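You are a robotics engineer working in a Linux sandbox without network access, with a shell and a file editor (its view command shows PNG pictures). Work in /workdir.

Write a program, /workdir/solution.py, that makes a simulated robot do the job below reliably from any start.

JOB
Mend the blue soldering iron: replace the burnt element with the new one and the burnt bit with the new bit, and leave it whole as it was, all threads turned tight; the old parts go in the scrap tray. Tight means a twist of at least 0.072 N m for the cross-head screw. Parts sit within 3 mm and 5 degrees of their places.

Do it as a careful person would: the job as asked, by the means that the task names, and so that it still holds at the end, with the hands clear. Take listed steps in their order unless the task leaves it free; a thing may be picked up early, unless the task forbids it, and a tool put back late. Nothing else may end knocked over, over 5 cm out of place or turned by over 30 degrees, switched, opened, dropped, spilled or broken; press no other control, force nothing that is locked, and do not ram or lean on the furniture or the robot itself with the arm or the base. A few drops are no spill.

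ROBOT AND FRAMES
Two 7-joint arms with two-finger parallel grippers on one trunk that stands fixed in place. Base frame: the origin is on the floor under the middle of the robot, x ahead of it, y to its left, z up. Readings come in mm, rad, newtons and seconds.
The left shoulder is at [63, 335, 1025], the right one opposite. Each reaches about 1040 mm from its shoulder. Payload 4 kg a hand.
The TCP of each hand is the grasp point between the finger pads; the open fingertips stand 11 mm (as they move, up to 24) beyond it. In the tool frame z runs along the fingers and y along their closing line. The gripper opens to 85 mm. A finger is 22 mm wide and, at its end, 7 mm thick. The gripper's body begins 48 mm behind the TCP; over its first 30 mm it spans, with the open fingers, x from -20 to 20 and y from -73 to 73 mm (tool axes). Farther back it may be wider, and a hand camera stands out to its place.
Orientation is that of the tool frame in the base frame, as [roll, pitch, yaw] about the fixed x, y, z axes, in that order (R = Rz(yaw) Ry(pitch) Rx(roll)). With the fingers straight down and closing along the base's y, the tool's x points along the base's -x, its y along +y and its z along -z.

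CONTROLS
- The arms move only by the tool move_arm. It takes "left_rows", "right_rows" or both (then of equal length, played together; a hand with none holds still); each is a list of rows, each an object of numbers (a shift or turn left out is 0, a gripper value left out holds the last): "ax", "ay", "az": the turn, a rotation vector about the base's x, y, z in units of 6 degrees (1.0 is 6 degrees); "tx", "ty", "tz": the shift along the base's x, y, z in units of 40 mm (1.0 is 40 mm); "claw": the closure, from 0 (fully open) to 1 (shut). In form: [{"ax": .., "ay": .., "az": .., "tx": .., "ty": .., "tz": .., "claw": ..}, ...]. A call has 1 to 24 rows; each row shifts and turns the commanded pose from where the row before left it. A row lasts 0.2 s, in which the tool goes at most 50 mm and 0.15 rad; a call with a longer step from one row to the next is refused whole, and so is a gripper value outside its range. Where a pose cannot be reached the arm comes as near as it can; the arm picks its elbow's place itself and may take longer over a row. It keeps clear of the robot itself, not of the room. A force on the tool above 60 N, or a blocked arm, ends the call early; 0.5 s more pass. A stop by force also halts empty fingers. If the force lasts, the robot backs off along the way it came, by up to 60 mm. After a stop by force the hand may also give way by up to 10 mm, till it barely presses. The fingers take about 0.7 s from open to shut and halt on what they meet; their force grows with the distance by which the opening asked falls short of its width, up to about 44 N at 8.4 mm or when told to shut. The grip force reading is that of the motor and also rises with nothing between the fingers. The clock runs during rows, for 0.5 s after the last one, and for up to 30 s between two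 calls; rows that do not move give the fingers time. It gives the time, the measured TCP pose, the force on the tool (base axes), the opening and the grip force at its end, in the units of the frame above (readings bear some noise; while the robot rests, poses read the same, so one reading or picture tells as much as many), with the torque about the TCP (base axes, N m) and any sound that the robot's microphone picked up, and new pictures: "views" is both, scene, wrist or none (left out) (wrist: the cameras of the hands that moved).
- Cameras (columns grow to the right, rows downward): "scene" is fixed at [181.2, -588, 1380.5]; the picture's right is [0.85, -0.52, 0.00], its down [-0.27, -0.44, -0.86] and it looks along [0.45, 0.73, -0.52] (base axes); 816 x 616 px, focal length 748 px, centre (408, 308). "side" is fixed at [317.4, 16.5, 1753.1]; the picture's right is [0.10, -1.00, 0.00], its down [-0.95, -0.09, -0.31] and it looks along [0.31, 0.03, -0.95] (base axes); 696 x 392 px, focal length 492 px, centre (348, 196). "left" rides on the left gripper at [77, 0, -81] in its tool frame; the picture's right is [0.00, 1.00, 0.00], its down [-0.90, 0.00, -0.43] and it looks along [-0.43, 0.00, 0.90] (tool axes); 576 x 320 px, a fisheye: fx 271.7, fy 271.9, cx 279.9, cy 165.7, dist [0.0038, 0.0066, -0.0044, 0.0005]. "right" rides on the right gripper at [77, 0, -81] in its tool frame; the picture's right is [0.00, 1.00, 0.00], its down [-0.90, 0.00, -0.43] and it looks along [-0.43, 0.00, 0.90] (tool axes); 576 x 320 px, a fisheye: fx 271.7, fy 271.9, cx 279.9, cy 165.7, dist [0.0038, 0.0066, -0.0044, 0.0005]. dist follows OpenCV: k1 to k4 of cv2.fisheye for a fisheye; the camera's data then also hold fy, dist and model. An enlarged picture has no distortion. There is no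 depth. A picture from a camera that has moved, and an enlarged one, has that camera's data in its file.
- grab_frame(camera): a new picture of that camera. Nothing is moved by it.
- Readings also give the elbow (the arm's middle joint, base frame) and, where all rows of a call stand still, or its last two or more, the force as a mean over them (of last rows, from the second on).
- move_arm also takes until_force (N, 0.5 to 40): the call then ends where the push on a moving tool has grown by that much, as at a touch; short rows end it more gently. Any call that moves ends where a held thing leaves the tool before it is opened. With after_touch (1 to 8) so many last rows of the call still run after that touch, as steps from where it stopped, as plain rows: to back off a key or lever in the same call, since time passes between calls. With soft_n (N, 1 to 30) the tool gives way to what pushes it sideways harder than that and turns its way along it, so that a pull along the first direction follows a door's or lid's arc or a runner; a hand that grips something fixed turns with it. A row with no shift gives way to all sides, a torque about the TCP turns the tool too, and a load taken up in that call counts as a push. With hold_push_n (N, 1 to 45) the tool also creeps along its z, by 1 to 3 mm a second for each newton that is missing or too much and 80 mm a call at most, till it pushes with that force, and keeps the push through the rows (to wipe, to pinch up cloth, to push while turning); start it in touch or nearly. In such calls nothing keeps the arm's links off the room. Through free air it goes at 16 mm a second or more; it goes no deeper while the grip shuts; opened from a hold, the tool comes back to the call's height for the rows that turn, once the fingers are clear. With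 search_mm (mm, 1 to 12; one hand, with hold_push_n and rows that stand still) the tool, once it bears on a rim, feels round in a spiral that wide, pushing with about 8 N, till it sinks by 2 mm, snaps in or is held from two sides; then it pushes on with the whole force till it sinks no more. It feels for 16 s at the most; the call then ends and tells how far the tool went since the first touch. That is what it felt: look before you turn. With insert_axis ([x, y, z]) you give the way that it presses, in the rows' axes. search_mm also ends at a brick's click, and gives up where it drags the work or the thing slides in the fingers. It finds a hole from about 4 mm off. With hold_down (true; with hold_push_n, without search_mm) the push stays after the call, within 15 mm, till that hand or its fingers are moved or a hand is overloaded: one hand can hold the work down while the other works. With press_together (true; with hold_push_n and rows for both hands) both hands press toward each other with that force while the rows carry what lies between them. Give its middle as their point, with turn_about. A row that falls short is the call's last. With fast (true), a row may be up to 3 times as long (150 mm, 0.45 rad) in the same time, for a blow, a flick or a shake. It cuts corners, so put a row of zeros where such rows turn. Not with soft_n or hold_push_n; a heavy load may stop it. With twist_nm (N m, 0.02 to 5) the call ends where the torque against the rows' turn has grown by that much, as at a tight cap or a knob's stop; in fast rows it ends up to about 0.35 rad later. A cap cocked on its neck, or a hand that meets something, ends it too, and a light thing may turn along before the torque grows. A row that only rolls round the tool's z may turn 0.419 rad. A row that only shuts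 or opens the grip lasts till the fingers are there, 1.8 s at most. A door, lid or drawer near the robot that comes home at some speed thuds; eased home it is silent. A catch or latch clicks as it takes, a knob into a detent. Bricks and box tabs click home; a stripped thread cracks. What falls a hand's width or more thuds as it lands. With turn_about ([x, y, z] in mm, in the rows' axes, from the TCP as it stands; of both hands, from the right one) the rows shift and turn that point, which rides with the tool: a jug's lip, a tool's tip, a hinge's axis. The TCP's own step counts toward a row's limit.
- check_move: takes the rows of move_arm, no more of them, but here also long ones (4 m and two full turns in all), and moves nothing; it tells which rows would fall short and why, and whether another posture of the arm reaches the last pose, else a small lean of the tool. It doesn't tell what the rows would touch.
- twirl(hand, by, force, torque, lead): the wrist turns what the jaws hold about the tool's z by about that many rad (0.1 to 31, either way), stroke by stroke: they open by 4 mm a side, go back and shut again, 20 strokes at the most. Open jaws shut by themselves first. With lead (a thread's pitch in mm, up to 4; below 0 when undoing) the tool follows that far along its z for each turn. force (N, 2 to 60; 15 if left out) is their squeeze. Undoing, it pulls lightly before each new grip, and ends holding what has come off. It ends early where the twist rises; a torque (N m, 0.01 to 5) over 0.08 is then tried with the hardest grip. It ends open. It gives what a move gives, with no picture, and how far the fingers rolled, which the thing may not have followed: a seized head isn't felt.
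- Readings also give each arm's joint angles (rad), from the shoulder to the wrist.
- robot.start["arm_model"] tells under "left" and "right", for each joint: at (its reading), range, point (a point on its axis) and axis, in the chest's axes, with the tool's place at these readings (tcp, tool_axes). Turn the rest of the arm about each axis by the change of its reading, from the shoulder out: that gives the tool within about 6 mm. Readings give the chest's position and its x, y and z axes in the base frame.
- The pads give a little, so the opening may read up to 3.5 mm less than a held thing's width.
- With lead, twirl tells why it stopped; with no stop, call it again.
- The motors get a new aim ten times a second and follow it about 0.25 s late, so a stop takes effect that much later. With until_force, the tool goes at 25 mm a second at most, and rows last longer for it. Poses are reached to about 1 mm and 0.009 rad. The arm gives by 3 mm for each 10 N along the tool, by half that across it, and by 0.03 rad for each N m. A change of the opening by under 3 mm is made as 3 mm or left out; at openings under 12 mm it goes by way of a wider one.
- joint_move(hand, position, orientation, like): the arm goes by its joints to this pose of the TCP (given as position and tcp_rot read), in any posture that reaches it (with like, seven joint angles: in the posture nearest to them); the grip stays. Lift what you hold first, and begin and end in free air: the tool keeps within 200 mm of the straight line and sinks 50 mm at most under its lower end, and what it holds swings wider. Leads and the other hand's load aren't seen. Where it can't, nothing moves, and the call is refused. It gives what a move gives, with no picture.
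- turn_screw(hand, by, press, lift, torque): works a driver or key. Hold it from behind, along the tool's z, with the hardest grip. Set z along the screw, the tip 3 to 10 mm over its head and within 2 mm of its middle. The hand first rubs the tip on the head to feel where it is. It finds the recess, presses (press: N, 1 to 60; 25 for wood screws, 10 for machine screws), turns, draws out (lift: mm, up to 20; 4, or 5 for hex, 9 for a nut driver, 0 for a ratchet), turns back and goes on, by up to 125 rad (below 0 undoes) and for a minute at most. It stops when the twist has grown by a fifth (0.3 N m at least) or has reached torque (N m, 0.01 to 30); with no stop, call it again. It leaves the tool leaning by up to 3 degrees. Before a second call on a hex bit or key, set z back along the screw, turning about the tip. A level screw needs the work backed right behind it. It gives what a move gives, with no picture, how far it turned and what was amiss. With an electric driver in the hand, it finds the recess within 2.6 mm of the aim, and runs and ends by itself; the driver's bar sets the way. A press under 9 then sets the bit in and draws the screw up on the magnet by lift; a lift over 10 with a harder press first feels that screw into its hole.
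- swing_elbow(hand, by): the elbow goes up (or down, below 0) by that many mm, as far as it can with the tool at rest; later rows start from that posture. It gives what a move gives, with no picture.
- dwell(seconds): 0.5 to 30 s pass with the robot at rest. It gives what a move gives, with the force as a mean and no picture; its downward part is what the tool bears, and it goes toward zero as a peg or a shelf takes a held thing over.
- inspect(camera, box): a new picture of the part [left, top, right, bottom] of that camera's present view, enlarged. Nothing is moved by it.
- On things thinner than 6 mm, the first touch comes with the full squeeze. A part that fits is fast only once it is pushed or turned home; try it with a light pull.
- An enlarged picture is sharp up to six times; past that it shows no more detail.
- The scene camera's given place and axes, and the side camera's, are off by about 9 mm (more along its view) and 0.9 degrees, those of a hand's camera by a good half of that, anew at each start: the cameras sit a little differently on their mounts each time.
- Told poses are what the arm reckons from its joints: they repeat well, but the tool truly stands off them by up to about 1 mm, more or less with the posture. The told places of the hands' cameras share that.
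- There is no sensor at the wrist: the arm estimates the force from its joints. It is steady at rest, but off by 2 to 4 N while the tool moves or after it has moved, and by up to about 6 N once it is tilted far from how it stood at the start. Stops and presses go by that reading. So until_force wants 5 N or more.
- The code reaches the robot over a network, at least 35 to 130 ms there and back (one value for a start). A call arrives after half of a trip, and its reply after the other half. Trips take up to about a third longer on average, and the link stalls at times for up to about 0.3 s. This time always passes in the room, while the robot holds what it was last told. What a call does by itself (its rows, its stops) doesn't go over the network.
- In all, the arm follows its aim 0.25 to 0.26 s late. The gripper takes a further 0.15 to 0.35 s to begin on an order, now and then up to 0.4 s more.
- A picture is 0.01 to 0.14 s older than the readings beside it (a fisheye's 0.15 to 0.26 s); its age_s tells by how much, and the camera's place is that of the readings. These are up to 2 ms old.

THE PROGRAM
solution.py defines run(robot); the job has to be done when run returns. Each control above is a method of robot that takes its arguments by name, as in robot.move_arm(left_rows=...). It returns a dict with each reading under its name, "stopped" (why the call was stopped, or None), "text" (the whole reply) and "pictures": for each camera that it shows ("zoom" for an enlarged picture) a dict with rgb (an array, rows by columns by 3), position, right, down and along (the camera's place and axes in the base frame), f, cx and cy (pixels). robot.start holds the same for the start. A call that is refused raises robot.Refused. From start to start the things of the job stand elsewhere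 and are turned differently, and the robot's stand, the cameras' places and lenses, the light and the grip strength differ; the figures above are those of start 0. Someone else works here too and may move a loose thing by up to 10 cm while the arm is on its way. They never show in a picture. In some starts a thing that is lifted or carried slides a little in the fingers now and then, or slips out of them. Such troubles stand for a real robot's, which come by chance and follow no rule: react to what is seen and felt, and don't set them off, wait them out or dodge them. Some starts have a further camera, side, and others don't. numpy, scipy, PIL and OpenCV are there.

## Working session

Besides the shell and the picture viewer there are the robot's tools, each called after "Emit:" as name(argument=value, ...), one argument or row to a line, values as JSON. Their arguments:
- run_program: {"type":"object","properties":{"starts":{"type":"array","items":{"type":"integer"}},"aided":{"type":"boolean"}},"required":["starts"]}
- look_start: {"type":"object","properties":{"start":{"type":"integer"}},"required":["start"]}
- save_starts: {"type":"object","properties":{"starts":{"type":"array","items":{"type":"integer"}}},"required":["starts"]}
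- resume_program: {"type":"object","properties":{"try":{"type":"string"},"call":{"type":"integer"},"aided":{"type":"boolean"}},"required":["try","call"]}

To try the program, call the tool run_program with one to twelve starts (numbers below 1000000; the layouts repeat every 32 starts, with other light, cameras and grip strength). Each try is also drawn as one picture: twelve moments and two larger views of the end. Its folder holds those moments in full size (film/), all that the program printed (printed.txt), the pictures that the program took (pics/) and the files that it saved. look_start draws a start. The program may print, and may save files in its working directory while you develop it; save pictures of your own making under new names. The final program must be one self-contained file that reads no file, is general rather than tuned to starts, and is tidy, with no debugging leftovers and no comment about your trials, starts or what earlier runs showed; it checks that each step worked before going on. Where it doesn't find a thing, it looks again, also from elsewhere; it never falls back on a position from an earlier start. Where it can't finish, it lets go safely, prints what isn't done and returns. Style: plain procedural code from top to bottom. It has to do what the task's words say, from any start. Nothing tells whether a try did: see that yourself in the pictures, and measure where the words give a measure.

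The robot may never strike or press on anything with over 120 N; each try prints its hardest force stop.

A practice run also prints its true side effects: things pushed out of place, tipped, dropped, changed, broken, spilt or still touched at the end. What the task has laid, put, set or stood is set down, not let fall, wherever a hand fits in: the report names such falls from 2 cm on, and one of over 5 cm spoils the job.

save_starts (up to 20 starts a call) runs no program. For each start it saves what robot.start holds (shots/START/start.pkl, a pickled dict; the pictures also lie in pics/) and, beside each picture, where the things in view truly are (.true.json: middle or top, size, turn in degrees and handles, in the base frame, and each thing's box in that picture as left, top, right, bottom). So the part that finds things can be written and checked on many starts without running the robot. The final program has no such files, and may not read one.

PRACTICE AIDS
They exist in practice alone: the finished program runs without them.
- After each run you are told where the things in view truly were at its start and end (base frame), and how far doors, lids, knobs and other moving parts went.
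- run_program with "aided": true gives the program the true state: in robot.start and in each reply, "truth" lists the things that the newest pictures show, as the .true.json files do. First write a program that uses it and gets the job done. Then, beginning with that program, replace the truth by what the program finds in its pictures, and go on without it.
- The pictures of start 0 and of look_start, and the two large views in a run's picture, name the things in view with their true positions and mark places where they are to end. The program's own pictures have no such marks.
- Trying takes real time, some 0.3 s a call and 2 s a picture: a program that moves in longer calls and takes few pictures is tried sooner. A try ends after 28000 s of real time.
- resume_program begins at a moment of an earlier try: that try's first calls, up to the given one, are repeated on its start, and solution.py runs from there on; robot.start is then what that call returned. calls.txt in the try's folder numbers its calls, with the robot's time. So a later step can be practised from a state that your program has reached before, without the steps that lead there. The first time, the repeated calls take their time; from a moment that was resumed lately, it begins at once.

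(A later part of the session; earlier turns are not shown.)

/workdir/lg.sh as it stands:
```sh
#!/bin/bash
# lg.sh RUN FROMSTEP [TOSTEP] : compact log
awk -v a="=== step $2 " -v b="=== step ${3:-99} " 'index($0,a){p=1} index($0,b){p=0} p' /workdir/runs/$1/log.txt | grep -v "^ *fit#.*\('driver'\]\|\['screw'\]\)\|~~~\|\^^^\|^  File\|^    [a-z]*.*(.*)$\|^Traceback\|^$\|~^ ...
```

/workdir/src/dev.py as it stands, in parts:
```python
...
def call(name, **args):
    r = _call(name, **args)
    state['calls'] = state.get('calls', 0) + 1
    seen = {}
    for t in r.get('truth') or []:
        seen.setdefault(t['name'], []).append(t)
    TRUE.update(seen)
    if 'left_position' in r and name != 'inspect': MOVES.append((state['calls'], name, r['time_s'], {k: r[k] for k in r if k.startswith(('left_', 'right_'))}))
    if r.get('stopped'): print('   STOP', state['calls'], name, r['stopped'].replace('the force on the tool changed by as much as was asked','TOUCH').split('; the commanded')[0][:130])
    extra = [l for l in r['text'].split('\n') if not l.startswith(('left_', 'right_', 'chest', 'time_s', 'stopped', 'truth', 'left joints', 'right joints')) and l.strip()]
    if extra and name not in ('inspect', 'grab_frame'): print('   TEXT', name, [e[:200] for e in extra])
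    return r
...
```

```bash
cd /workdir && cat t_h2.py && W=200 ./lg.sh 028_start1 11 | head -120
```

```text
exec(open('/workdir/off.py').read())
DS=pickle.load(open('tmp/ds.pkl','rb'))[::2]
H=np.arange(-2,7.01,.1)
M={'old':{"profile": [(0, 2.5), (9.5, 2.5), (9.5, 4.5), (19, 4.5)], "rims": [(0, 0, 19, 3.7), (0, 0, 9.5, 4.5)]},
   'rec':{"profile": [], "rims": [(0, 0, 18.8, 2.8)]},
   'rec+b':{"profile": [], "rims": [(0, 0, 18.8, 2.8), (0, 0, 9.5, 4.5)]},
   'all':{"profile": [(9.5, 4.5), (17.6, 4.5)], "rims": [(0, 0, 18.8, 2.8),(0, 0, 18.2, 4), (0, 0, 9.5, 4.5)]},
   'top':{"profile": [], "rims": [(0, 0, 18.2, 4)]},
   'bot':{"profile": [], "rims": [(0, 0, 9.5, 4.5)]}}
SHAPES.update(M)
curves={m:[] for m in M}
for d in DS:
    state.update(mounts=d['mounts'],bench=d['bench']); v=d['v']; z0=d['th']['iron'][0][2]-9.5
    pos=np.array([np.r_[d['fr'][0][:2],z0+h] for h in H]); ax=np.tile(d['exp'][1],(len(H),1,1))
    for m in M:
        s=rate_poses([v],[(m,d['exp'])],pos,ax,0.3,0.7); curves[m].append(s)
    for k in [k for k in v if not isinstance(k,str)]: del v[k]
T=np.array([d['z']-872.3 for d in DS]); new=np.array([d['v']['tag']=='11' for d in DS])
for m in M:
    e=H[np.argmax(curves[m],1)]-T
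    print(m,'old flange: med %.2f  bad %d/%d'%(np.median(e[~new]),(abs(e[~new]-np.median(e))>1).sum(),(~new).sum()),' new flange: med %.2f bad %d/%d'%(np.median(e[new]),(abs(e[new]-np.median(e))>1).sum(),new.sum()),np.percentile(e,[2,10,50,90,98]))
=== step 11 tightening the screws call 823 t 1640.1 real 2653
>take (driver) c 823 t 1640.1
 choose_grip -> (0.91,right,(90,86,(0,0,13))) 
 TEXT move_arm ['stops so far: 1']
 TEXT joint_move ['stops so far: 1']
 search driver (<[ 465.9 -258.2 756.9] z[ 0.01 1. -0.03]>,0.60)
 confirm (right,driver,0) -> True 
 TEXT move_arm ['stops so far: 1']
 TEXT move_arm ['stops so far: 1']
 TEXT move_arm ['stops so far: 1']
 TEXT move_arm ['stops so far: 1']
 TEXT move_arm ['stops so far: 1']
 TEXT move_arm ['stops so far: 1']
 TEXT move_arm ['stops so far: 1']
 grip_and_lift -> True w 27.1 F [-0.7 -0.6 -0.4]
take -> right 
>pass_driver (right) c 833 t 1654.5
 TEXT move_arm ['stops so far: 1']
 TEXT joint_move ['stops so far: 1']
 TEXT joint_move ['stops so far: 1']
 TEXT joint_move ['stops so far: 1']
 TEXT joint_move ['stops so far: 1']
 TEXT joint_move ['stops so far: 1']
 TEXT joint_move ['stops so far: 1']
 TEXT move_arm ['stops so far: 1']
 TEXT move_arm ['stops so far: 1']
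 TEXT move_arm ['stops so far: 1']
 TEXT move_arm ['stops so far: 1']
>drive (first screw,-1) c 846 t 1686.5
 TEXT joint_move ['stops so far: 1']
 TEXT joint_move ['stops so far: 1']
 TEXT joint_move ['stops so far: 1']
 TEXT joint_move ['stops so far: 1']
 TEXT joint_move ['stops so far: 1']
 TEXT joint_move ['stops so far: 1']
 TEXT joint_move ['stops so far: 1']
 TEXT joint_move ['stops so far: 1']
 TEXT joint_move ['stops so far: 1']
 TEXT joint_move ['stops so far: 1']
 TEXT joint_move ['stops so far: 1']
 TEXT joint_move ['stops so far: 1']
 take_stations -> lean 2.5
 fit#278 v [859] ['iron', 'element'] q 0.77 d [ 0.49 0.02 -0.51] [ 0. -0. -0.15]
 TEXT move_arm ['stops so far: 1']
 fit#279 v [861] ['iron', 'element'] q 0.70 d [0.04 0.42 0.22] [ 0. -0. -0.02]
 fit#280 v [862] ['iron', 'element'] q 0.85 d [ 0.22 0.39 -0.38] [ 0. -0. -0.13]
 watch -> 4.31 tip [ -0.26 -0.1 161.34] grip [-0.19 -0.2 0.34]
 TEXT move_arm ['stops so far: 1']
 TEXT move_arm ['stops so far: 1']
 fit#284 v [866] ['iron', 'element'] q 0.86 d [-0.34 0.02 -0.94] [ 0. -0. -0.09]
 watch -> 4.22 tip [ -0.04 -0.1 162.47] grip [-0.51 -0.2 1.47]
 TEXT move_arm ['stops so far: 1']
 watch -> 4.17 tip [ -0.04 -0.19 162.47] grip [-0.51 -0.3 1.47]
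 TEXT move_arm ['stops so far: 1']
 watch -> 4.14 tip [ -0.56 -0.19 162.5 ] grip [-0.7 -0.3 1.5]
 TEXT move_arm ['stops so far: 1']
 TEXT move_arm ['stops so far: 1']
 TEXT move_arm ['stops so far: 1']
 TEXT move_arm ['stops so far: 1']
 TEXT move_arm ['stops so far: 1']
 TEXT move_arm ['stops so far: 1']
 spun tip-head [-0.51 -1.16 -3.25] F [-3.8 -0.5 8.2] M [-0.05 0.09 0.1 ]
 TEXT move_arm ['stops so far: 1']
 TEXT move_arm ['stops so far: 1']
 stroke -> 0 t 1757.2 TRUE [553.0, 120.0, 886.0] [877.0, 896.0] tilt 0 yaw -93.0
 watch -> 3.78 tip [ -1.13 -0.19 162.47] grip [-0.76 -0.3 1.47]
 TEXT move_arm ['stops so far: 1']
 TEXT move_arm ['stops so far: 1']
 TEXT move_arm ['stops so far: 1']
 TEXT move_arm ['stops so far: 1']
 TEXT move_arm ['stops so far: 1']
 spun tip-head [-0.78 -0.98 -3.59] F [-2.6 0.3 6.3] M [-0.06 0.13 0.08]
 TEXT move_arm ['stops so far: 1']
 TEXT move_arm ['stops so far: 1']
 stroke -> 0 t 1773.0 TRUE [553.0, 120.0, 886.0] [876.0, 895.0] tilt 0 yaw -2.0
 watch -> 3.59 tip [ -2.56 -0.19 162.55] grip [-0.91 -0.3 1.56]
 TEXT move_arm ['stops so far: 1']
 TEXT move_arm ['stops so far: 1']
 TEXT move_arm ['stops so far: 1']
 TEXT move_arm ['stops so far: 1']
 TEXT move_arm ['stops so far: 1']
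 TEXT move_arm ['stops so far: 1']
 spun tip-head [-0.4 -0.05 -4.04] F [-1. -0.8 5.1] M [0.27 0.05 0.06]
 TEXT move_arm ['stops so far: 1']
 TEXT move_arm ['stops so far: 1']
 stroke -> 0 t 1789.5 TRUE [553.0, 120.0, 885.0] [876.0, 895.0] tilt 0 yaw 88.0
 watch -> 3.21 tip [ -2.74 -0.19 162.44] grip [-0.81 -0.3 1.45]
 TEXT move_arm ['stops so far: 1']
 TEXT move_arm ['stops so far: 1']
 TEXT move_arm ['stops so far: 1']
 TEXT move_arm ['stops so far: 1']
 spun tip-head [-0.52 -0.31 -4.06] F [-2.9 0.4 5.5] M [0.23 0.14 0.05]
 TEXT move_arm ['stops so far: 1']
 TEXT move_arm ['stops so far: 1']
 stroke -> 0 t 1804.4 TRUE [553.0, 120.0, 884.0] [875.0, 894.0] tilt 0 yaw 178.0
 watch -> 2.86 tip [ -3.46 -0.19 162.28] grip [-0.94 -0.3 1.3 ]
 TEXT move_arm ['stops so far: 1']
 TEXT move_arm ['stops so far: 1']
 TEXT move_arm ['stops so far: 1']
 TEXT move_arm ['stops so far: 1']
 TEXT move_arm ['stops so far: 1']
 spun tip-head [-1.02 -0.7 -4.21] F [-1.4 0.4 4.7] M [-0.02 0.43 0.25]
 TEXT move_arm ['stops so far: 1']
 TEXT move_arm ['stops so far: 1']
 stroke -> 0 t 1820.1 TRUE [553.0, 120.0, 884.0] [874.0, 893.0] tilt 0 yaw -92.0
 watch -> 2.69 tip [ -4.12 -0.19 162.58] grip [-0.84 -0.3 1.62]
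 TEXT move_arm ['stops so far: 1']
 TEXT move_arm ['stops so far: 1']
 TEXT move_arm ['stops so far: 1']
 TEXT move_arm ['stops so far: 1']
 TEXT move_arm ['stops so far: 1']
 spun tip-head [-0.43 -0.79 -4.93] F [-1.7 0. 5.9] M [0.03 0.13 0.01]
 TEXT move_arm ['stops so far: 1']
 TEXT move_arm ['stops so far: 1']
 stroke -> 0 t 1835.8 TRUE [553.0, 120.0, 883.0] [874.0, 893.0] tilt 0 yaw -3.0
 watch -> 2.65 tip [ -5.04 -0.19 162.08] grip [-0.9 -0.3 1.13]
 TEXT move_arm ['stops so far: 1']
 TEXT move_arm ['stops so far: 1']
 TEXT move_arm ['stops so far: 1']
 TEXT move_arm ['stops so far: 1']
```

```bash
cd /workdir && sed -i "s/'left joints', 'right joints')/'left joints', 'right joints', 'stops so far')/" src/dev.py && sed -i 's/grep -v "/grep -v "stops so far\\|/' lg.sh && for s in 1 0; do W=200 ./lg.sh 028_start$s 11 | grep -v "fit#" | head -90; done
```

```text
=== step 11 tightening the screws call 823 t 1640.1 real 2653
>take (driver) c 823 t 1640.1
 choose_grip -> (0.91,right,(90,86,(0,0,13))) 
 search driver (<[ 465.9 -258.2 756.9] z[ 0.01 1. -0.03]>,0.60)
 confirm (right,driver,0) -> True 
 grip_and_lift -> True w 27.1 F [-0.7 -0.6 -0.4]
take -> right 
>pass_driver (right) c 833 t 1654.5
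>drive (first screw,-1) c 846 t 1686.5
 take_stations -> lean 2.5
 watch -> 4.31 tip [ -0.26 -0.1 161.34] grip [-0.19 -0.2 0.34]
 watch -> 4.22 tip [ -0.04 -0.1 162.47] grip [-0.51 -0.2 1.47]
 watch -> 4.17 tip [ -0.04 -0.19 162.47] grip [-0.51 -0.3 1.47]
 watch -> 4.14 tip [ -0.56 -0.19 162.5 ] grip [-0.7 -0.3 1.5]
 spun tip-head [-0.51 -1.16 -3.25] F [-3.8 -0.5 8.2] M [-0.05 0.09 0.1 ]
 stroke -> 0 t 1757.2 TRUE [553.0, 120.0, 886.0] [877.0, 896.0] tilt 0 yaw -93.0
 watch -> 3.78 tip [ -1.13 -0.19 162.47] grip [-0.76 -0.3 1.47]
 spun tip-head [-0.78 -0.98 -3.59] F [-2.6 0.3 6.3] M [-0.06 0.13 0.08]
 stroke -> 0 t 1773.0 TRUE [553.0, 120.0, 886.0] [876.0, 895.0] tilt 0 yaw -2.0
 watch -> 3.59 tip [ -2.56 -0.19 162.55] grip [-0.91 -0.3 1.56]
 spun tip-head [-0.4 -0.05 -4.04] F [-1. -0.8 5.1] M [0.27 0.05 0.06]
 stroke -> 0 t 1789.5 TRUE [553.0, 120.0, 885.0] [876.0, 895.0] tilt 0 yaw 88.0
 watch -> 3.21 tip [ -2.74 -0.19 162.44] grip [-0.81 -0.3 1.45]
 spun tip-head [-0.52 -0.31 -4.06] F [-2.9 0.4 5.5] M [0.23 0.14 0.05]
 stroke -> 0 t 1804.4 TRUE [553.0, 120.0, 884.0] [875.0, 894.0] tilt 0 yaw 178.0
 watch -> 2.86 tip [ -3.46 -0.19 162.28] grip [-0.94 -0.3 1.3 ]
 spun tip-head [-1.02 -0.7 -4.21] F [-1.4 0.4 4.7] M [-0.02 0.43 0.25]
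 stroke -> 0 t 1820.1 TRUE [553.0, 120.0, 884.0] [874.0, 893.0] tilt 0 yaw -92.0
 watch -> 2.69 tip [ -4.12 -0.19 162.58] grip [-0.84 -0.3 1.62]
 spun tip-head [-0.43 -0.79 -4.93] F [-1.7 0. 5.9] M [0.03 0.13 0.01]
 stroke -> 0 t 1835.8 TRUE [553.0, 120.0, 883.0] [874.0, 893.0] tilt 0 yaw -3.0
 watch -> 2.65 tip [ -5.04 -0.19 162.08] grip [-0.9 -0.3 1.13]
 spun tip-head [-0.41 -0.12 -5.05] F [-1.2 0.7 3.4] M [0.1 0.1 0.2]
 stroke -> 0 t 1850.8 TRUE [553.0, 120.0, 883.0] [873.0, 892.0] tilt 0 yaw 87.0
 watch -> 2.67 tip [ -5.4 -0.19 162.15] grip [-0.91 -0.3 1.21]
 spun tip-head [ 0.44 0.68 -5.88] F [-1.8 0.6 2.7] M [-0.24 0.2 0.15]
 stroke -> 0 t 1866.6 TRUE [553.0, 120.0, 882.0] [873.0, 892.0] tilt 0 yaw 177.0
 elif drive(waiting[0], way):
<run_path>.Failed: the first screw or the driver's tip is not seen
Trouble in tightening the screws: the first screw or the driver's tip is not seen
>pass_driver (left) c 937 t 1866.6
>deliver c 963 t 1934.9
 STOP 968 move_arm stopped in row 11 (right hand): TOUCH
>take (driver) c 971 t 1957.2
 choose_grip -> (0.36,right,(90,86,(0,0,13))) 
 search driver (<[ 464.2 -257.7 757.6] z[ 0.01 1. -0.02]>,0.59)
 confirm (right,driver,0) -> True 
 grip_and_lift -> True w 27.6 F [ 0.9 -1.4 -0.5]
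take -> right 
>pass_driver (right) c 981 t 1970.4
>drive (first screw,-1) c 995 t 2002.5
 take_stations -> lean 2.5
 watch -> 2.72 tip [ 5. 0.77 160.95] grip [0.62 0. 0.02]
 recent call last):
 elif drive(waiting[0], way):
 iron_seen, twist, undone = aim_driver(name, axes, way), 0, 0
<run_path>.Failed: the first screw or the driver's tip is not seen
Trouble in tightening the screws: the first screw or the driver's tip is not seen
>pass_driver (left) c 1017 t 2050.6
 JOINT STEP FAILED left [-0. 0.38 -0.33 1.54 1.2 0.17 -0.63] [-0.06 0.35 -0.28 1.7 2.13 -0.47 -1.4 ]
 JOINT STEP FAILED left [ 0.18 0.17 -0.05 1.79 1.45 0.05 -0.96] [-0.09 0.42 -0.29 1.96 1.11 -0.43 -0.26]
 JOINT STEP FAILED left [ 0.18 0.17 -0.05 1.79 1.45 0.05 -0.96] [ 0.02 0.47 -0.18 1.92 1.51 -0.63 -0.65]
>deliver c 1044 t 2116.5
 STOP 1049 move_arm stopped in row 11 (right hand): TOUCH
>take (driver) c 1052 t 2139.1
 choose_grip -> (0.23,right,(90,86,(0,0,13))) 
 search driver (<[ 463.7 -257.1 757.2] z[ 0.01 1. -0.03]>,0.59)
 confirm (right,driver,0) -> True 
 grip_and_lift -> True w 27.6 F [-0.3 -0.2 0.1]
take -> right 
>pass_driver (right) c 1060 t 2150.9
>drive (first screw,-1) c 1074 t 2182.7
 take_stations -> lean 2.5
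 recent call last):
 elif drive(waiting[0], way):
 iron_seen, twist, undone = aim_driver(name, axes, way), 0, 0
<run_path>.Failed: the first screw or the driver's tip is not seen
Trouble in tightening the screws: the first screw or the driver's tip is not seen
>pass_driver (left) c 1094 t 2224.3
>deliver c 1120 t 2296.5
 STOP 1125 move_arm stopped in row 11 (right hand): TOUCH
GAVE UP
=== END call 1128 t 2319.0 real 3628
=== step 11 tightening the screws call 1029 t 1905.2 real 3115
>take (driver) c 1029 t 1905.2
 choose_grip -> (0.77,right,(90,86,(0,0,13))) 
 search driver (<[ 522.2 -225.4 757.2] z[-0.27 0.96 -0.05]>,0.56)
 confirm (right,driver,0) -> True 
 grip_and_lift -> True w 27.2 F [ 2. -1.4 1.9]
take -> right 
>pass_driver (right) c 1038 t 1919.3
>drive (first screw,-1) c 1050 t 1947.6
 take_stations -> lean 0.0
 watch -> 5.06 tip [ -2.92 0.36 162.24] grip [-0.21 -0.46 1.27]
 watch -> 4.98 tip [ -1.25 0.36 162.77] grip [-0.19 -0.46 1.77]
 watch -> 5.03 tip [ -1.25 0.95 162.77] grip [-0.19 -0.23 1.77]
 watch -> 4.96 tip [ -2.21 0.95 163.11] grip [-0.34 -0.23 2.12]
 spun tip-head [-1.05 -0.36 -3.39] F [ 0.8 -2. 5.6] M [0.45 0.22 0.16]
 stroke -> 0 t 2014.7 TRUE [603.0, 120.0, 886.0] [877.0, 896.0] tilt 0 yaw -26.0
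 watch -> 4.70 tip [ -2.66 0.95 163.25] grip [-0.87 -0.23 2.26]
 spun tip-head [-0.97 0.01 -3.87] F [-0.7 -2.5 4.6] M [0.56 0.02 0.14]
 stroke -> 0 t 2030.5 TRUE [603.0, 120.0, 886.0] [876.0, 895.0] tilt 0 yaw 67.0
 watch -> 4.37 tip [ -3.23 0.95 163.22] grip [-1.5 -0.23 2.24]
 spun tip-head [-1.02 0.21 -4.41] F [-0.2 -1.5 4.6] M [0.27 0.02 0.11]
 stroke -> 0 t 2046.9 TRUE [603.0, 120.0, 885.0] [876.0, 895.0] tilt 0 yaw 157.0
 watch -> 4.36 tip [ -2.96 0.94 163.56] grip [-1.96 -0.23 2.57]
 spun tip-head [-0.85 0.27 -5.15] F [ 0.2 -2.1 3.6] M [0.44 0.19 0.16]
 stroke -> 0 t 2064.1 TRUE [603.0, 120.0, 884.0] [875.0, 894.0] tilt 0 yaw -118.0
 watch -> 4.38 tip [ -2.71 0.94 163.62] grip [-1.62 -0.23 2.62]
 spun tip-head [-0.92 -0.04 -6.04] F [-1.4 -1.4 2.7] M [-0.2 0.02 0.01]
 stroke -> 0 t 2080.5 TRUE [603.0, 120.0, 884.0] [874.0, 893.0] tilt 0 yaw -33.0
 elif drive(waiting[0], way):
<run_path>.Failed: the first screw or the driver's tip is not seen
Trouble in tightening the screws: the first screw or the driver's tip is not seen
>pass_driver (left) c 1111 t 2080.5
>deliver c 1135 t 2147.1
 STOP 1140 move_arm stopped in row 12 (right hand): TOUCH
>take (driver) c 1143 t 2170.8
 choose_grip -> (0.47,right,(90,86,(0,0,13))) 
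 search driver (<[ 517.8 -224.1 757.3] z[-0.26 0.96 -0.04]>,0.57)
 confirm (right,driver,0) -> True 
 grip_and_lift -> True w 27.2 F [1.7 0.2 0.4]
take -> right 
>pass_driver (right) c 1153 t 2184.3
>drive (first screw,-1) c 1166 t 2218.5
 take_stations -> lean 0.0
 recent call last):
 elif drive(waiting[0], way):
 iron_seen, twist, undone = aim_driver(name, axes, way), 0, 0
<run_path>.Failed: the first screw or the driver's tip is not seen
Trouble in tightening the screws: the first screw or the driver's tip is not seen
>pass_driver (left) c 1183 t 2253.6
>deliver c 1206 t 2320.5
 STOP 1211 move_arm stopped in row 12 (right hand): TOUCH
>take (driver) c 1214 t 2344.7
 choose_grip -> (0.23,right,(90,86,(0,0,13))) 
 search driver (<[ 515.1 -221.2 757.3] z[-0.26 0.96 -0.04]>,0.57)
 confirm (right,driver,0) -> True 
 grip_and_lift -> True w 27.2 F [-0.8 -0.9 0.5]
take -> right 
>pass_driver (right) c 1222 t 2356.7
>drive (first screw,-1) c 1235 t 2390.2
 take_stations -> lean 0.0
 recent call last):
 elif drive(waiting[0], way):
 iron_seen, twist, undone = aim_driver(name, axes, way), 0, 0
<run_path>.Failed: the first screw or the driver's tip is not seen
Trouble in tightening the screws: the first screw or the driver's tip is not seen
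>pass_driver (left) c 1252 t 2425.8
>deliver c 1275 t 2491.8
 STOP 1280 move_arm stopped in row 11 (right hand): TOUCH
GAVE UP
=== END call 1283 t 2515.8 real 3967
```

```bash
cd /workdir && W=220 ./lg.sh 028_start5 11 | grep -v "fit#" | head -100; ls runs/028_start5; tail -30 runs/028_start5/printed.txt
```

```text
=== step 11 tightening the screws call 695 t 1384.8 real 2288
>take (driver) c 695 t 1384.8
 choose_grip -> (0.35,right,(90,86,(0,0,13))) 
 search driver (<[ 427. -349.5 756.1] z[ 0.61 0.79 -0.03]>,0.59)
 confirm (right,driver,0) -> True 
 grip_and_lift -> True w 27.2 F [ 0.7 -0.8 -1.6]
take -> right 
>pass_driver (right) c 704 t 1396.9
>drive (first screw,-1) c 714 t 1421.1
 take_stations -> lean 7.0
 watch -> 4.48 tip [ -2.02 0.1 164.43] grip [-0.78 0.13 3.44]
 watch -> 4.59 tip [ 0.24 0.1 163.58] grip [-0.17 0.13 2.58]
 watch -> 4.63 tip [ 0.24 0.22 163.58] grip [-0.17 0.12 2.58]
 watch -> 4.62 tip [ -1.26 0.21 164.04] grip [-0.69 0.12 3.05]
 spun tip-head [-1.5 -0.74 -3.29] F [0.2 1.6 5.4] M [ 0.23 0.39 -0.04]
 stroke -> 0 t 1485.3 TRUE [603.0, -30.0, 886.0] [877.0, 896.0] tilt 0 yaw -33.0
 watch -> 4.60 tip [ -2.67 0.21 163.79] grip [-1.07 0.12 2.8 ]
 spun tip-head [-1.44 0.14 -3.52] F [0.4 0.5 5.7] M [0.39 0.41 0.03]
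 stroke -> 0 t 1501.4 TRUE [603.0, -30.0, 886.0] [876.0, 895.0] tilt 0 yaw 57.0
 watch -> 4.22 tip [ -3.42 0.21 163.69] grip [-1.19 0.12 2.71]
 spun tip-head [-1.18 -0.27 -3.92] F [ 0.6 -0.1 6. ] M [0.43 0.52 0.13]
 stroke -> 0 t 1517.4 TRUE [603.0, -30.0, 885.0] [876.0, 895.0] tilt 0 yaw 146.0
 watch -> 3.69 tip [ -4.3 0.21 163.57] grip [-1.48 0.12 2.59]
 spun tip-head [-1.01 0.31 -3.78] F [0.4 2.2 5.3] M [0.31 0.34 0.1 ]
 stroke -> 0 t 1532.8 TRUE [603.0, -30.0, 884.0] [875.0, 894.0] tilt 0 yaw -124.0
 watch -> 3.20 tip [ -4.94 0.21 163.53] grip [-1.62 0.12 2.57]
 spun tip-head [-1.62 -0.11 -4.05] F [-0.8 2.6 6.3] M [0.07 0.5 0.09]
 stroke -> 0 t 1548.7 TRUE [603.0, -30.0, 884.0] [874.0, 893.0] tilt 0 yaw -34.0
 watch -> 2.70 tip [ -5.98 0.21 163.62] grip [-1.81 0.12 2.67]
 spun tip-head [-1.07 0.33 -3.99] F [0.5 1. 6.2] M [0.57 0.27 0.06]
 stroke -> 0 t 1564.6 TRUE [603.0, -30.0, 883.0] [874.0, 893.0] tilt 0 yaw 56.0
 watch -> 2.17 tip [ -6.6 0.21 163.98] grip [-2.05 0.12 3.05]
 spun tip-head [-1.64 0.27 -4.62] F [-0.1 0.2 5.2] M [0.26 0.5 0.04]
 stroke -> 0 t 1579.8 TRUE [603.0, -30.0, 883.0] [873.0, 892.0] tilt 0 yaw 145.0
 watch -> 1.96 tip [ -6.77 0.21 163.67] grip [-1.97 0.12 2.74]
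 spun tip-head [-1.04 -0.42 -4.58] F [0.2 1.1 4.7] M [0.35 0.26 0.01]
 stroke -> 0 t 1595.1 TRUE [603.0, -30.0, 882.0] [873.0, 892.0] tilt 0 yaw -125.0
 watch -> 1.87 tip [ -7.26 0.21 163.55] grip [-2.1 0.12 2.63]
 STOP 799 move_arm stopped in row 9 (left hand): the torque grew by the amount asked
 spun tip-head [-0.32 -1.15 -4.46] F [ 1.5 -1. 1.4] M [0.26 0.11 0.03]
 stroke -> 0.02 t 1605.5 TRUE [603.0, -30.0, 882.0] [872.0, 891.0] tilt 0 yaw 134.0
 watch -> 1.75 tip [ -7.74 0.21 163.59] grip [-2.09 0.12 2.69]
 STOP 806 move_arm stopped in row 3 (left hand): the torque grew by the amount asked
 spun tip-head [-0.01 -1.16 -4.29] F [ 3.8 -1.6 1.3] M [-0.01 0.38 -0.16]
 stroke -> -0.12 t 1612.3 TRUE [603.0, -30.0, 882.0] [872.0, 891.0] tilt 0 yaw 124.0
 watch -> 1.59 tip [ -8.23 0.21 163.56] grip [-1.6 0.12 2.69]
 STOP 816 move_arm stopped in row 4 (left hand): the torque grew by the amount asked
 spun tip-head [ 0.04 -2.74 -4.02] F [ 2.7 -1.5 1.4] M [ 0.09 -0.12 -0.37]
 stroke -> -0.39 t 1621.8 TRUE [603.0, -30.0, 882.0] [872.0, 891.0] tilt 0 yaw 113.0
 watch -> 1.30 tip [ -8.93 0.21 163.42] grip [-1.6 0.12 2.59]
 STOP 824 move_arm stopped in row 5 (left hand): the torque grew by the amount asked
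 spun tip-head [-0.24 -2.46 -3.84] F [ 3.4 -2.1 0.1] M [ 0.29 0.11 -0.21]
 stroke -> -0.22 t 1629.9 TRUE [603.0, -30.0, 882.0] [872.0, 891.0] tilt 0 yaw 102.0
 watch -> 0.69 tip [ -9.35 0.21 163.33] grip [-1.87 0.12 2.5 ]
 STOP 832 move_arm stopped in row 12 (left hand): the torque grew by the amount asked
 spun tip-head [-0.05 -1.54 -3.25] F [2.5 1.8 0.6] M [-0.11 0.14 0.16]
 stroke -> 0.18 t 1639.4 TRUE [603.0, -30.0, 882.0] [872.0, 891.0] tilt 0 yaw 100.0
 watch -> 0.48 tip [ -8.72 0.21 163.43] grip [-1.8 0.12 2.58]
 STOP 839 move_arm stopped in row 12 (left hand): the torque grew by the amount asked
 spun tip-head [ 0.03 -0.78 -3.03] F [1.3 0. 0. ] M [ 0.25 -0.02 -0.14]
 stroke -> -0.16 t 1648.3 TRUE [603.0, -30.0, 882.0] [872.0, 891.0] tilt 0 yaw 97.0
 watch -> 0.45 tip [ -8.88 0.21 163.16] grip [-1.96 0.12 2.31]
 STOP 846 move_arm stopped in row 13 (left hand): the torque grew by the amount asked
 spun tip-head [-0.38 -1.21 -2.5 ] F [ 2.8 -0.6 0.3] M [0.23 0.4 0.1 ]
 stroke -> 0.13 t 1657.3 TRUE [603.0, -30.0, 882.0] [872.0, 891.0] tilt 0 yaw 94.0
 watch -> 0.40 tip [ -8.62 0.21 163.19] grip [-2.06 0.12 2.33]
 STOP 855 move_arm stopped in row 13 (left hand): the torque grew by the amount asked
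 spun tip-head [-0.68 -1.09 -2.61] F [ 1.9 -0.7 0.7] M [0.24 0.06 0.19]
 stroke -> 0.18 t 1668.1 TRUE [603.0, -30.0, 882.0] [872.0, 891.0] tilt 0 yaw 91.0
 watch -> 0.32 tip [ -8.81 0.21 163.34] grip [-2.14 0.12 2.48]
 STOP 863 move_arm stopped in row 14 (left hand): the torque grew by the amount asked
 spun tip-head [-0.82 -1.48 -2.81] F [ 1.8 -0.8 -1.4] M [0.19 0.18 0.15]
 stroke -> 0.16 t 1678.1 TRUE [603.0, -30.0, 882.0] [872.0, 891.0] tilt 0 yaw 89.0
 watch -> 0.26 tip [ -8.59 0.21 163.53] grip [-2.08 0.12 2.66]
 STOP 871 move_arm stopped in row 15 (left hand): the torque grew by the amount asked
 spun tip-head [-0.3 -1.1 -3.02] F [1.6 0.2 0.5] M [0.1 0.18 0.11]
 stroke -> 0.12 t 1688.4 TRUE [603.0, -30.0, 882.0] [872.0, 891.0] tilt 0 yaw 86.0
 watch -> 0.29 tip [ -8.69 0.21 163.34] grip [-2.22 0.12 2.47]
 STOP 880 move_arm stopped in row 15 (left hand): the torque grew by the amount asked
 spun tip-head [-0.29 -1.34 -2.84] F [1.6 0.5 0.6] M [0.16 0.29 0.16]
 stroke -> 0.18 t 1699.7 TRUE [603.0, -30.0, 882.0] [872.0, 891.0] tilt 0 yaw 83.0
 watch -> 0.31 tip [ -8.65 0.21 163.43] grip [-2.34 0.12 2.56]
 STOP 888 move_arm stopped in row 16 (left hand): the torque grew by the amount asked
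 spun tip-head [-0.4 -1.82 -2.88] F [ 1.6 -2. 1.5] M [ 0.53 0.21 -0.04]
 stroke -> -0.05 t 1710.2 TRUE [603.0, -30.0, 882.0] [872.0, 891.0] tilt 0 yaw 81.0
 watch -> 0.34 tip [ -8.42 0.21 163.32] grip [-2.3 0.12 2.44]
 STOP 895 move_arm stopped in row 16 (left hand): the torque grew by the amount asked
 spun tip-head [-0.26 -0.99 -2.94] F [ 2. -0.1 0.7] M [0.11 0.36 0.16]
 stroke -> 0.19 t 1720.1 TRUE [603.0, -30.0, 882.0] [872.0, 891.0] tilt 0 yaw 78.0
 watch -> 0.41 tip [ -8.67 0.21 162.93] grip [-2.27 0.12 2.06]
 STOP 902 move_arm stopped in row 17 (left hand): the torque grew by the amount asked
 spun tip-head [-0.34 -1.47 -2.56] F [ 2.3 -0.8 -0.5] M [0.15 0.25 0.06]
 stroke -> 0.08 t 1730.3 TRUE [603.0, -30.0, 882.0] [872.0, 891.0] tilt 0 yaw 76.0
 watch -> 0.32 tip [ -8.07 0.21 163.42] grip [-2.13 0.12 2.53]
 STOP 911 move_arm stopped in row 17 (left hand): the torque grew by the amount asked
 spun tip-head [-0.34 -1.32 -2.99] F [-0.3 1.3 1.2] M [ 0.03 0.06 -0.03]
 stroke -> -0.03 t 1742.7 TRUE [603.0, -30.0, 882.0] [872.0, 891.0] tilt 0 yaw 74.0
 watch -> 0.29 tip [ -7.41 0.21 163.44] grip [-2.07 0.12 2.53]
 STOP 918 move_arm stopped in row 18 (left hand): the torque grew by the amount asked
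 spun tip-head [-0.53 -1.12 -3.07] F [0.9 0.2 0.6] M [0.22 0.21 0.23]
D.pkl
F.pkl
calls.txt
cp0.pkl
cp1.pkl
cp10.pkl
cp11.pkl
cp2.pkl
cp3.pkl
cp4.pkl
cp5.pkl
cp6.pkl
cp7.pkl
cp8.pkl
cp9.pkl
film
film.png
log.txt
pics
printed.txt
solution.py
```

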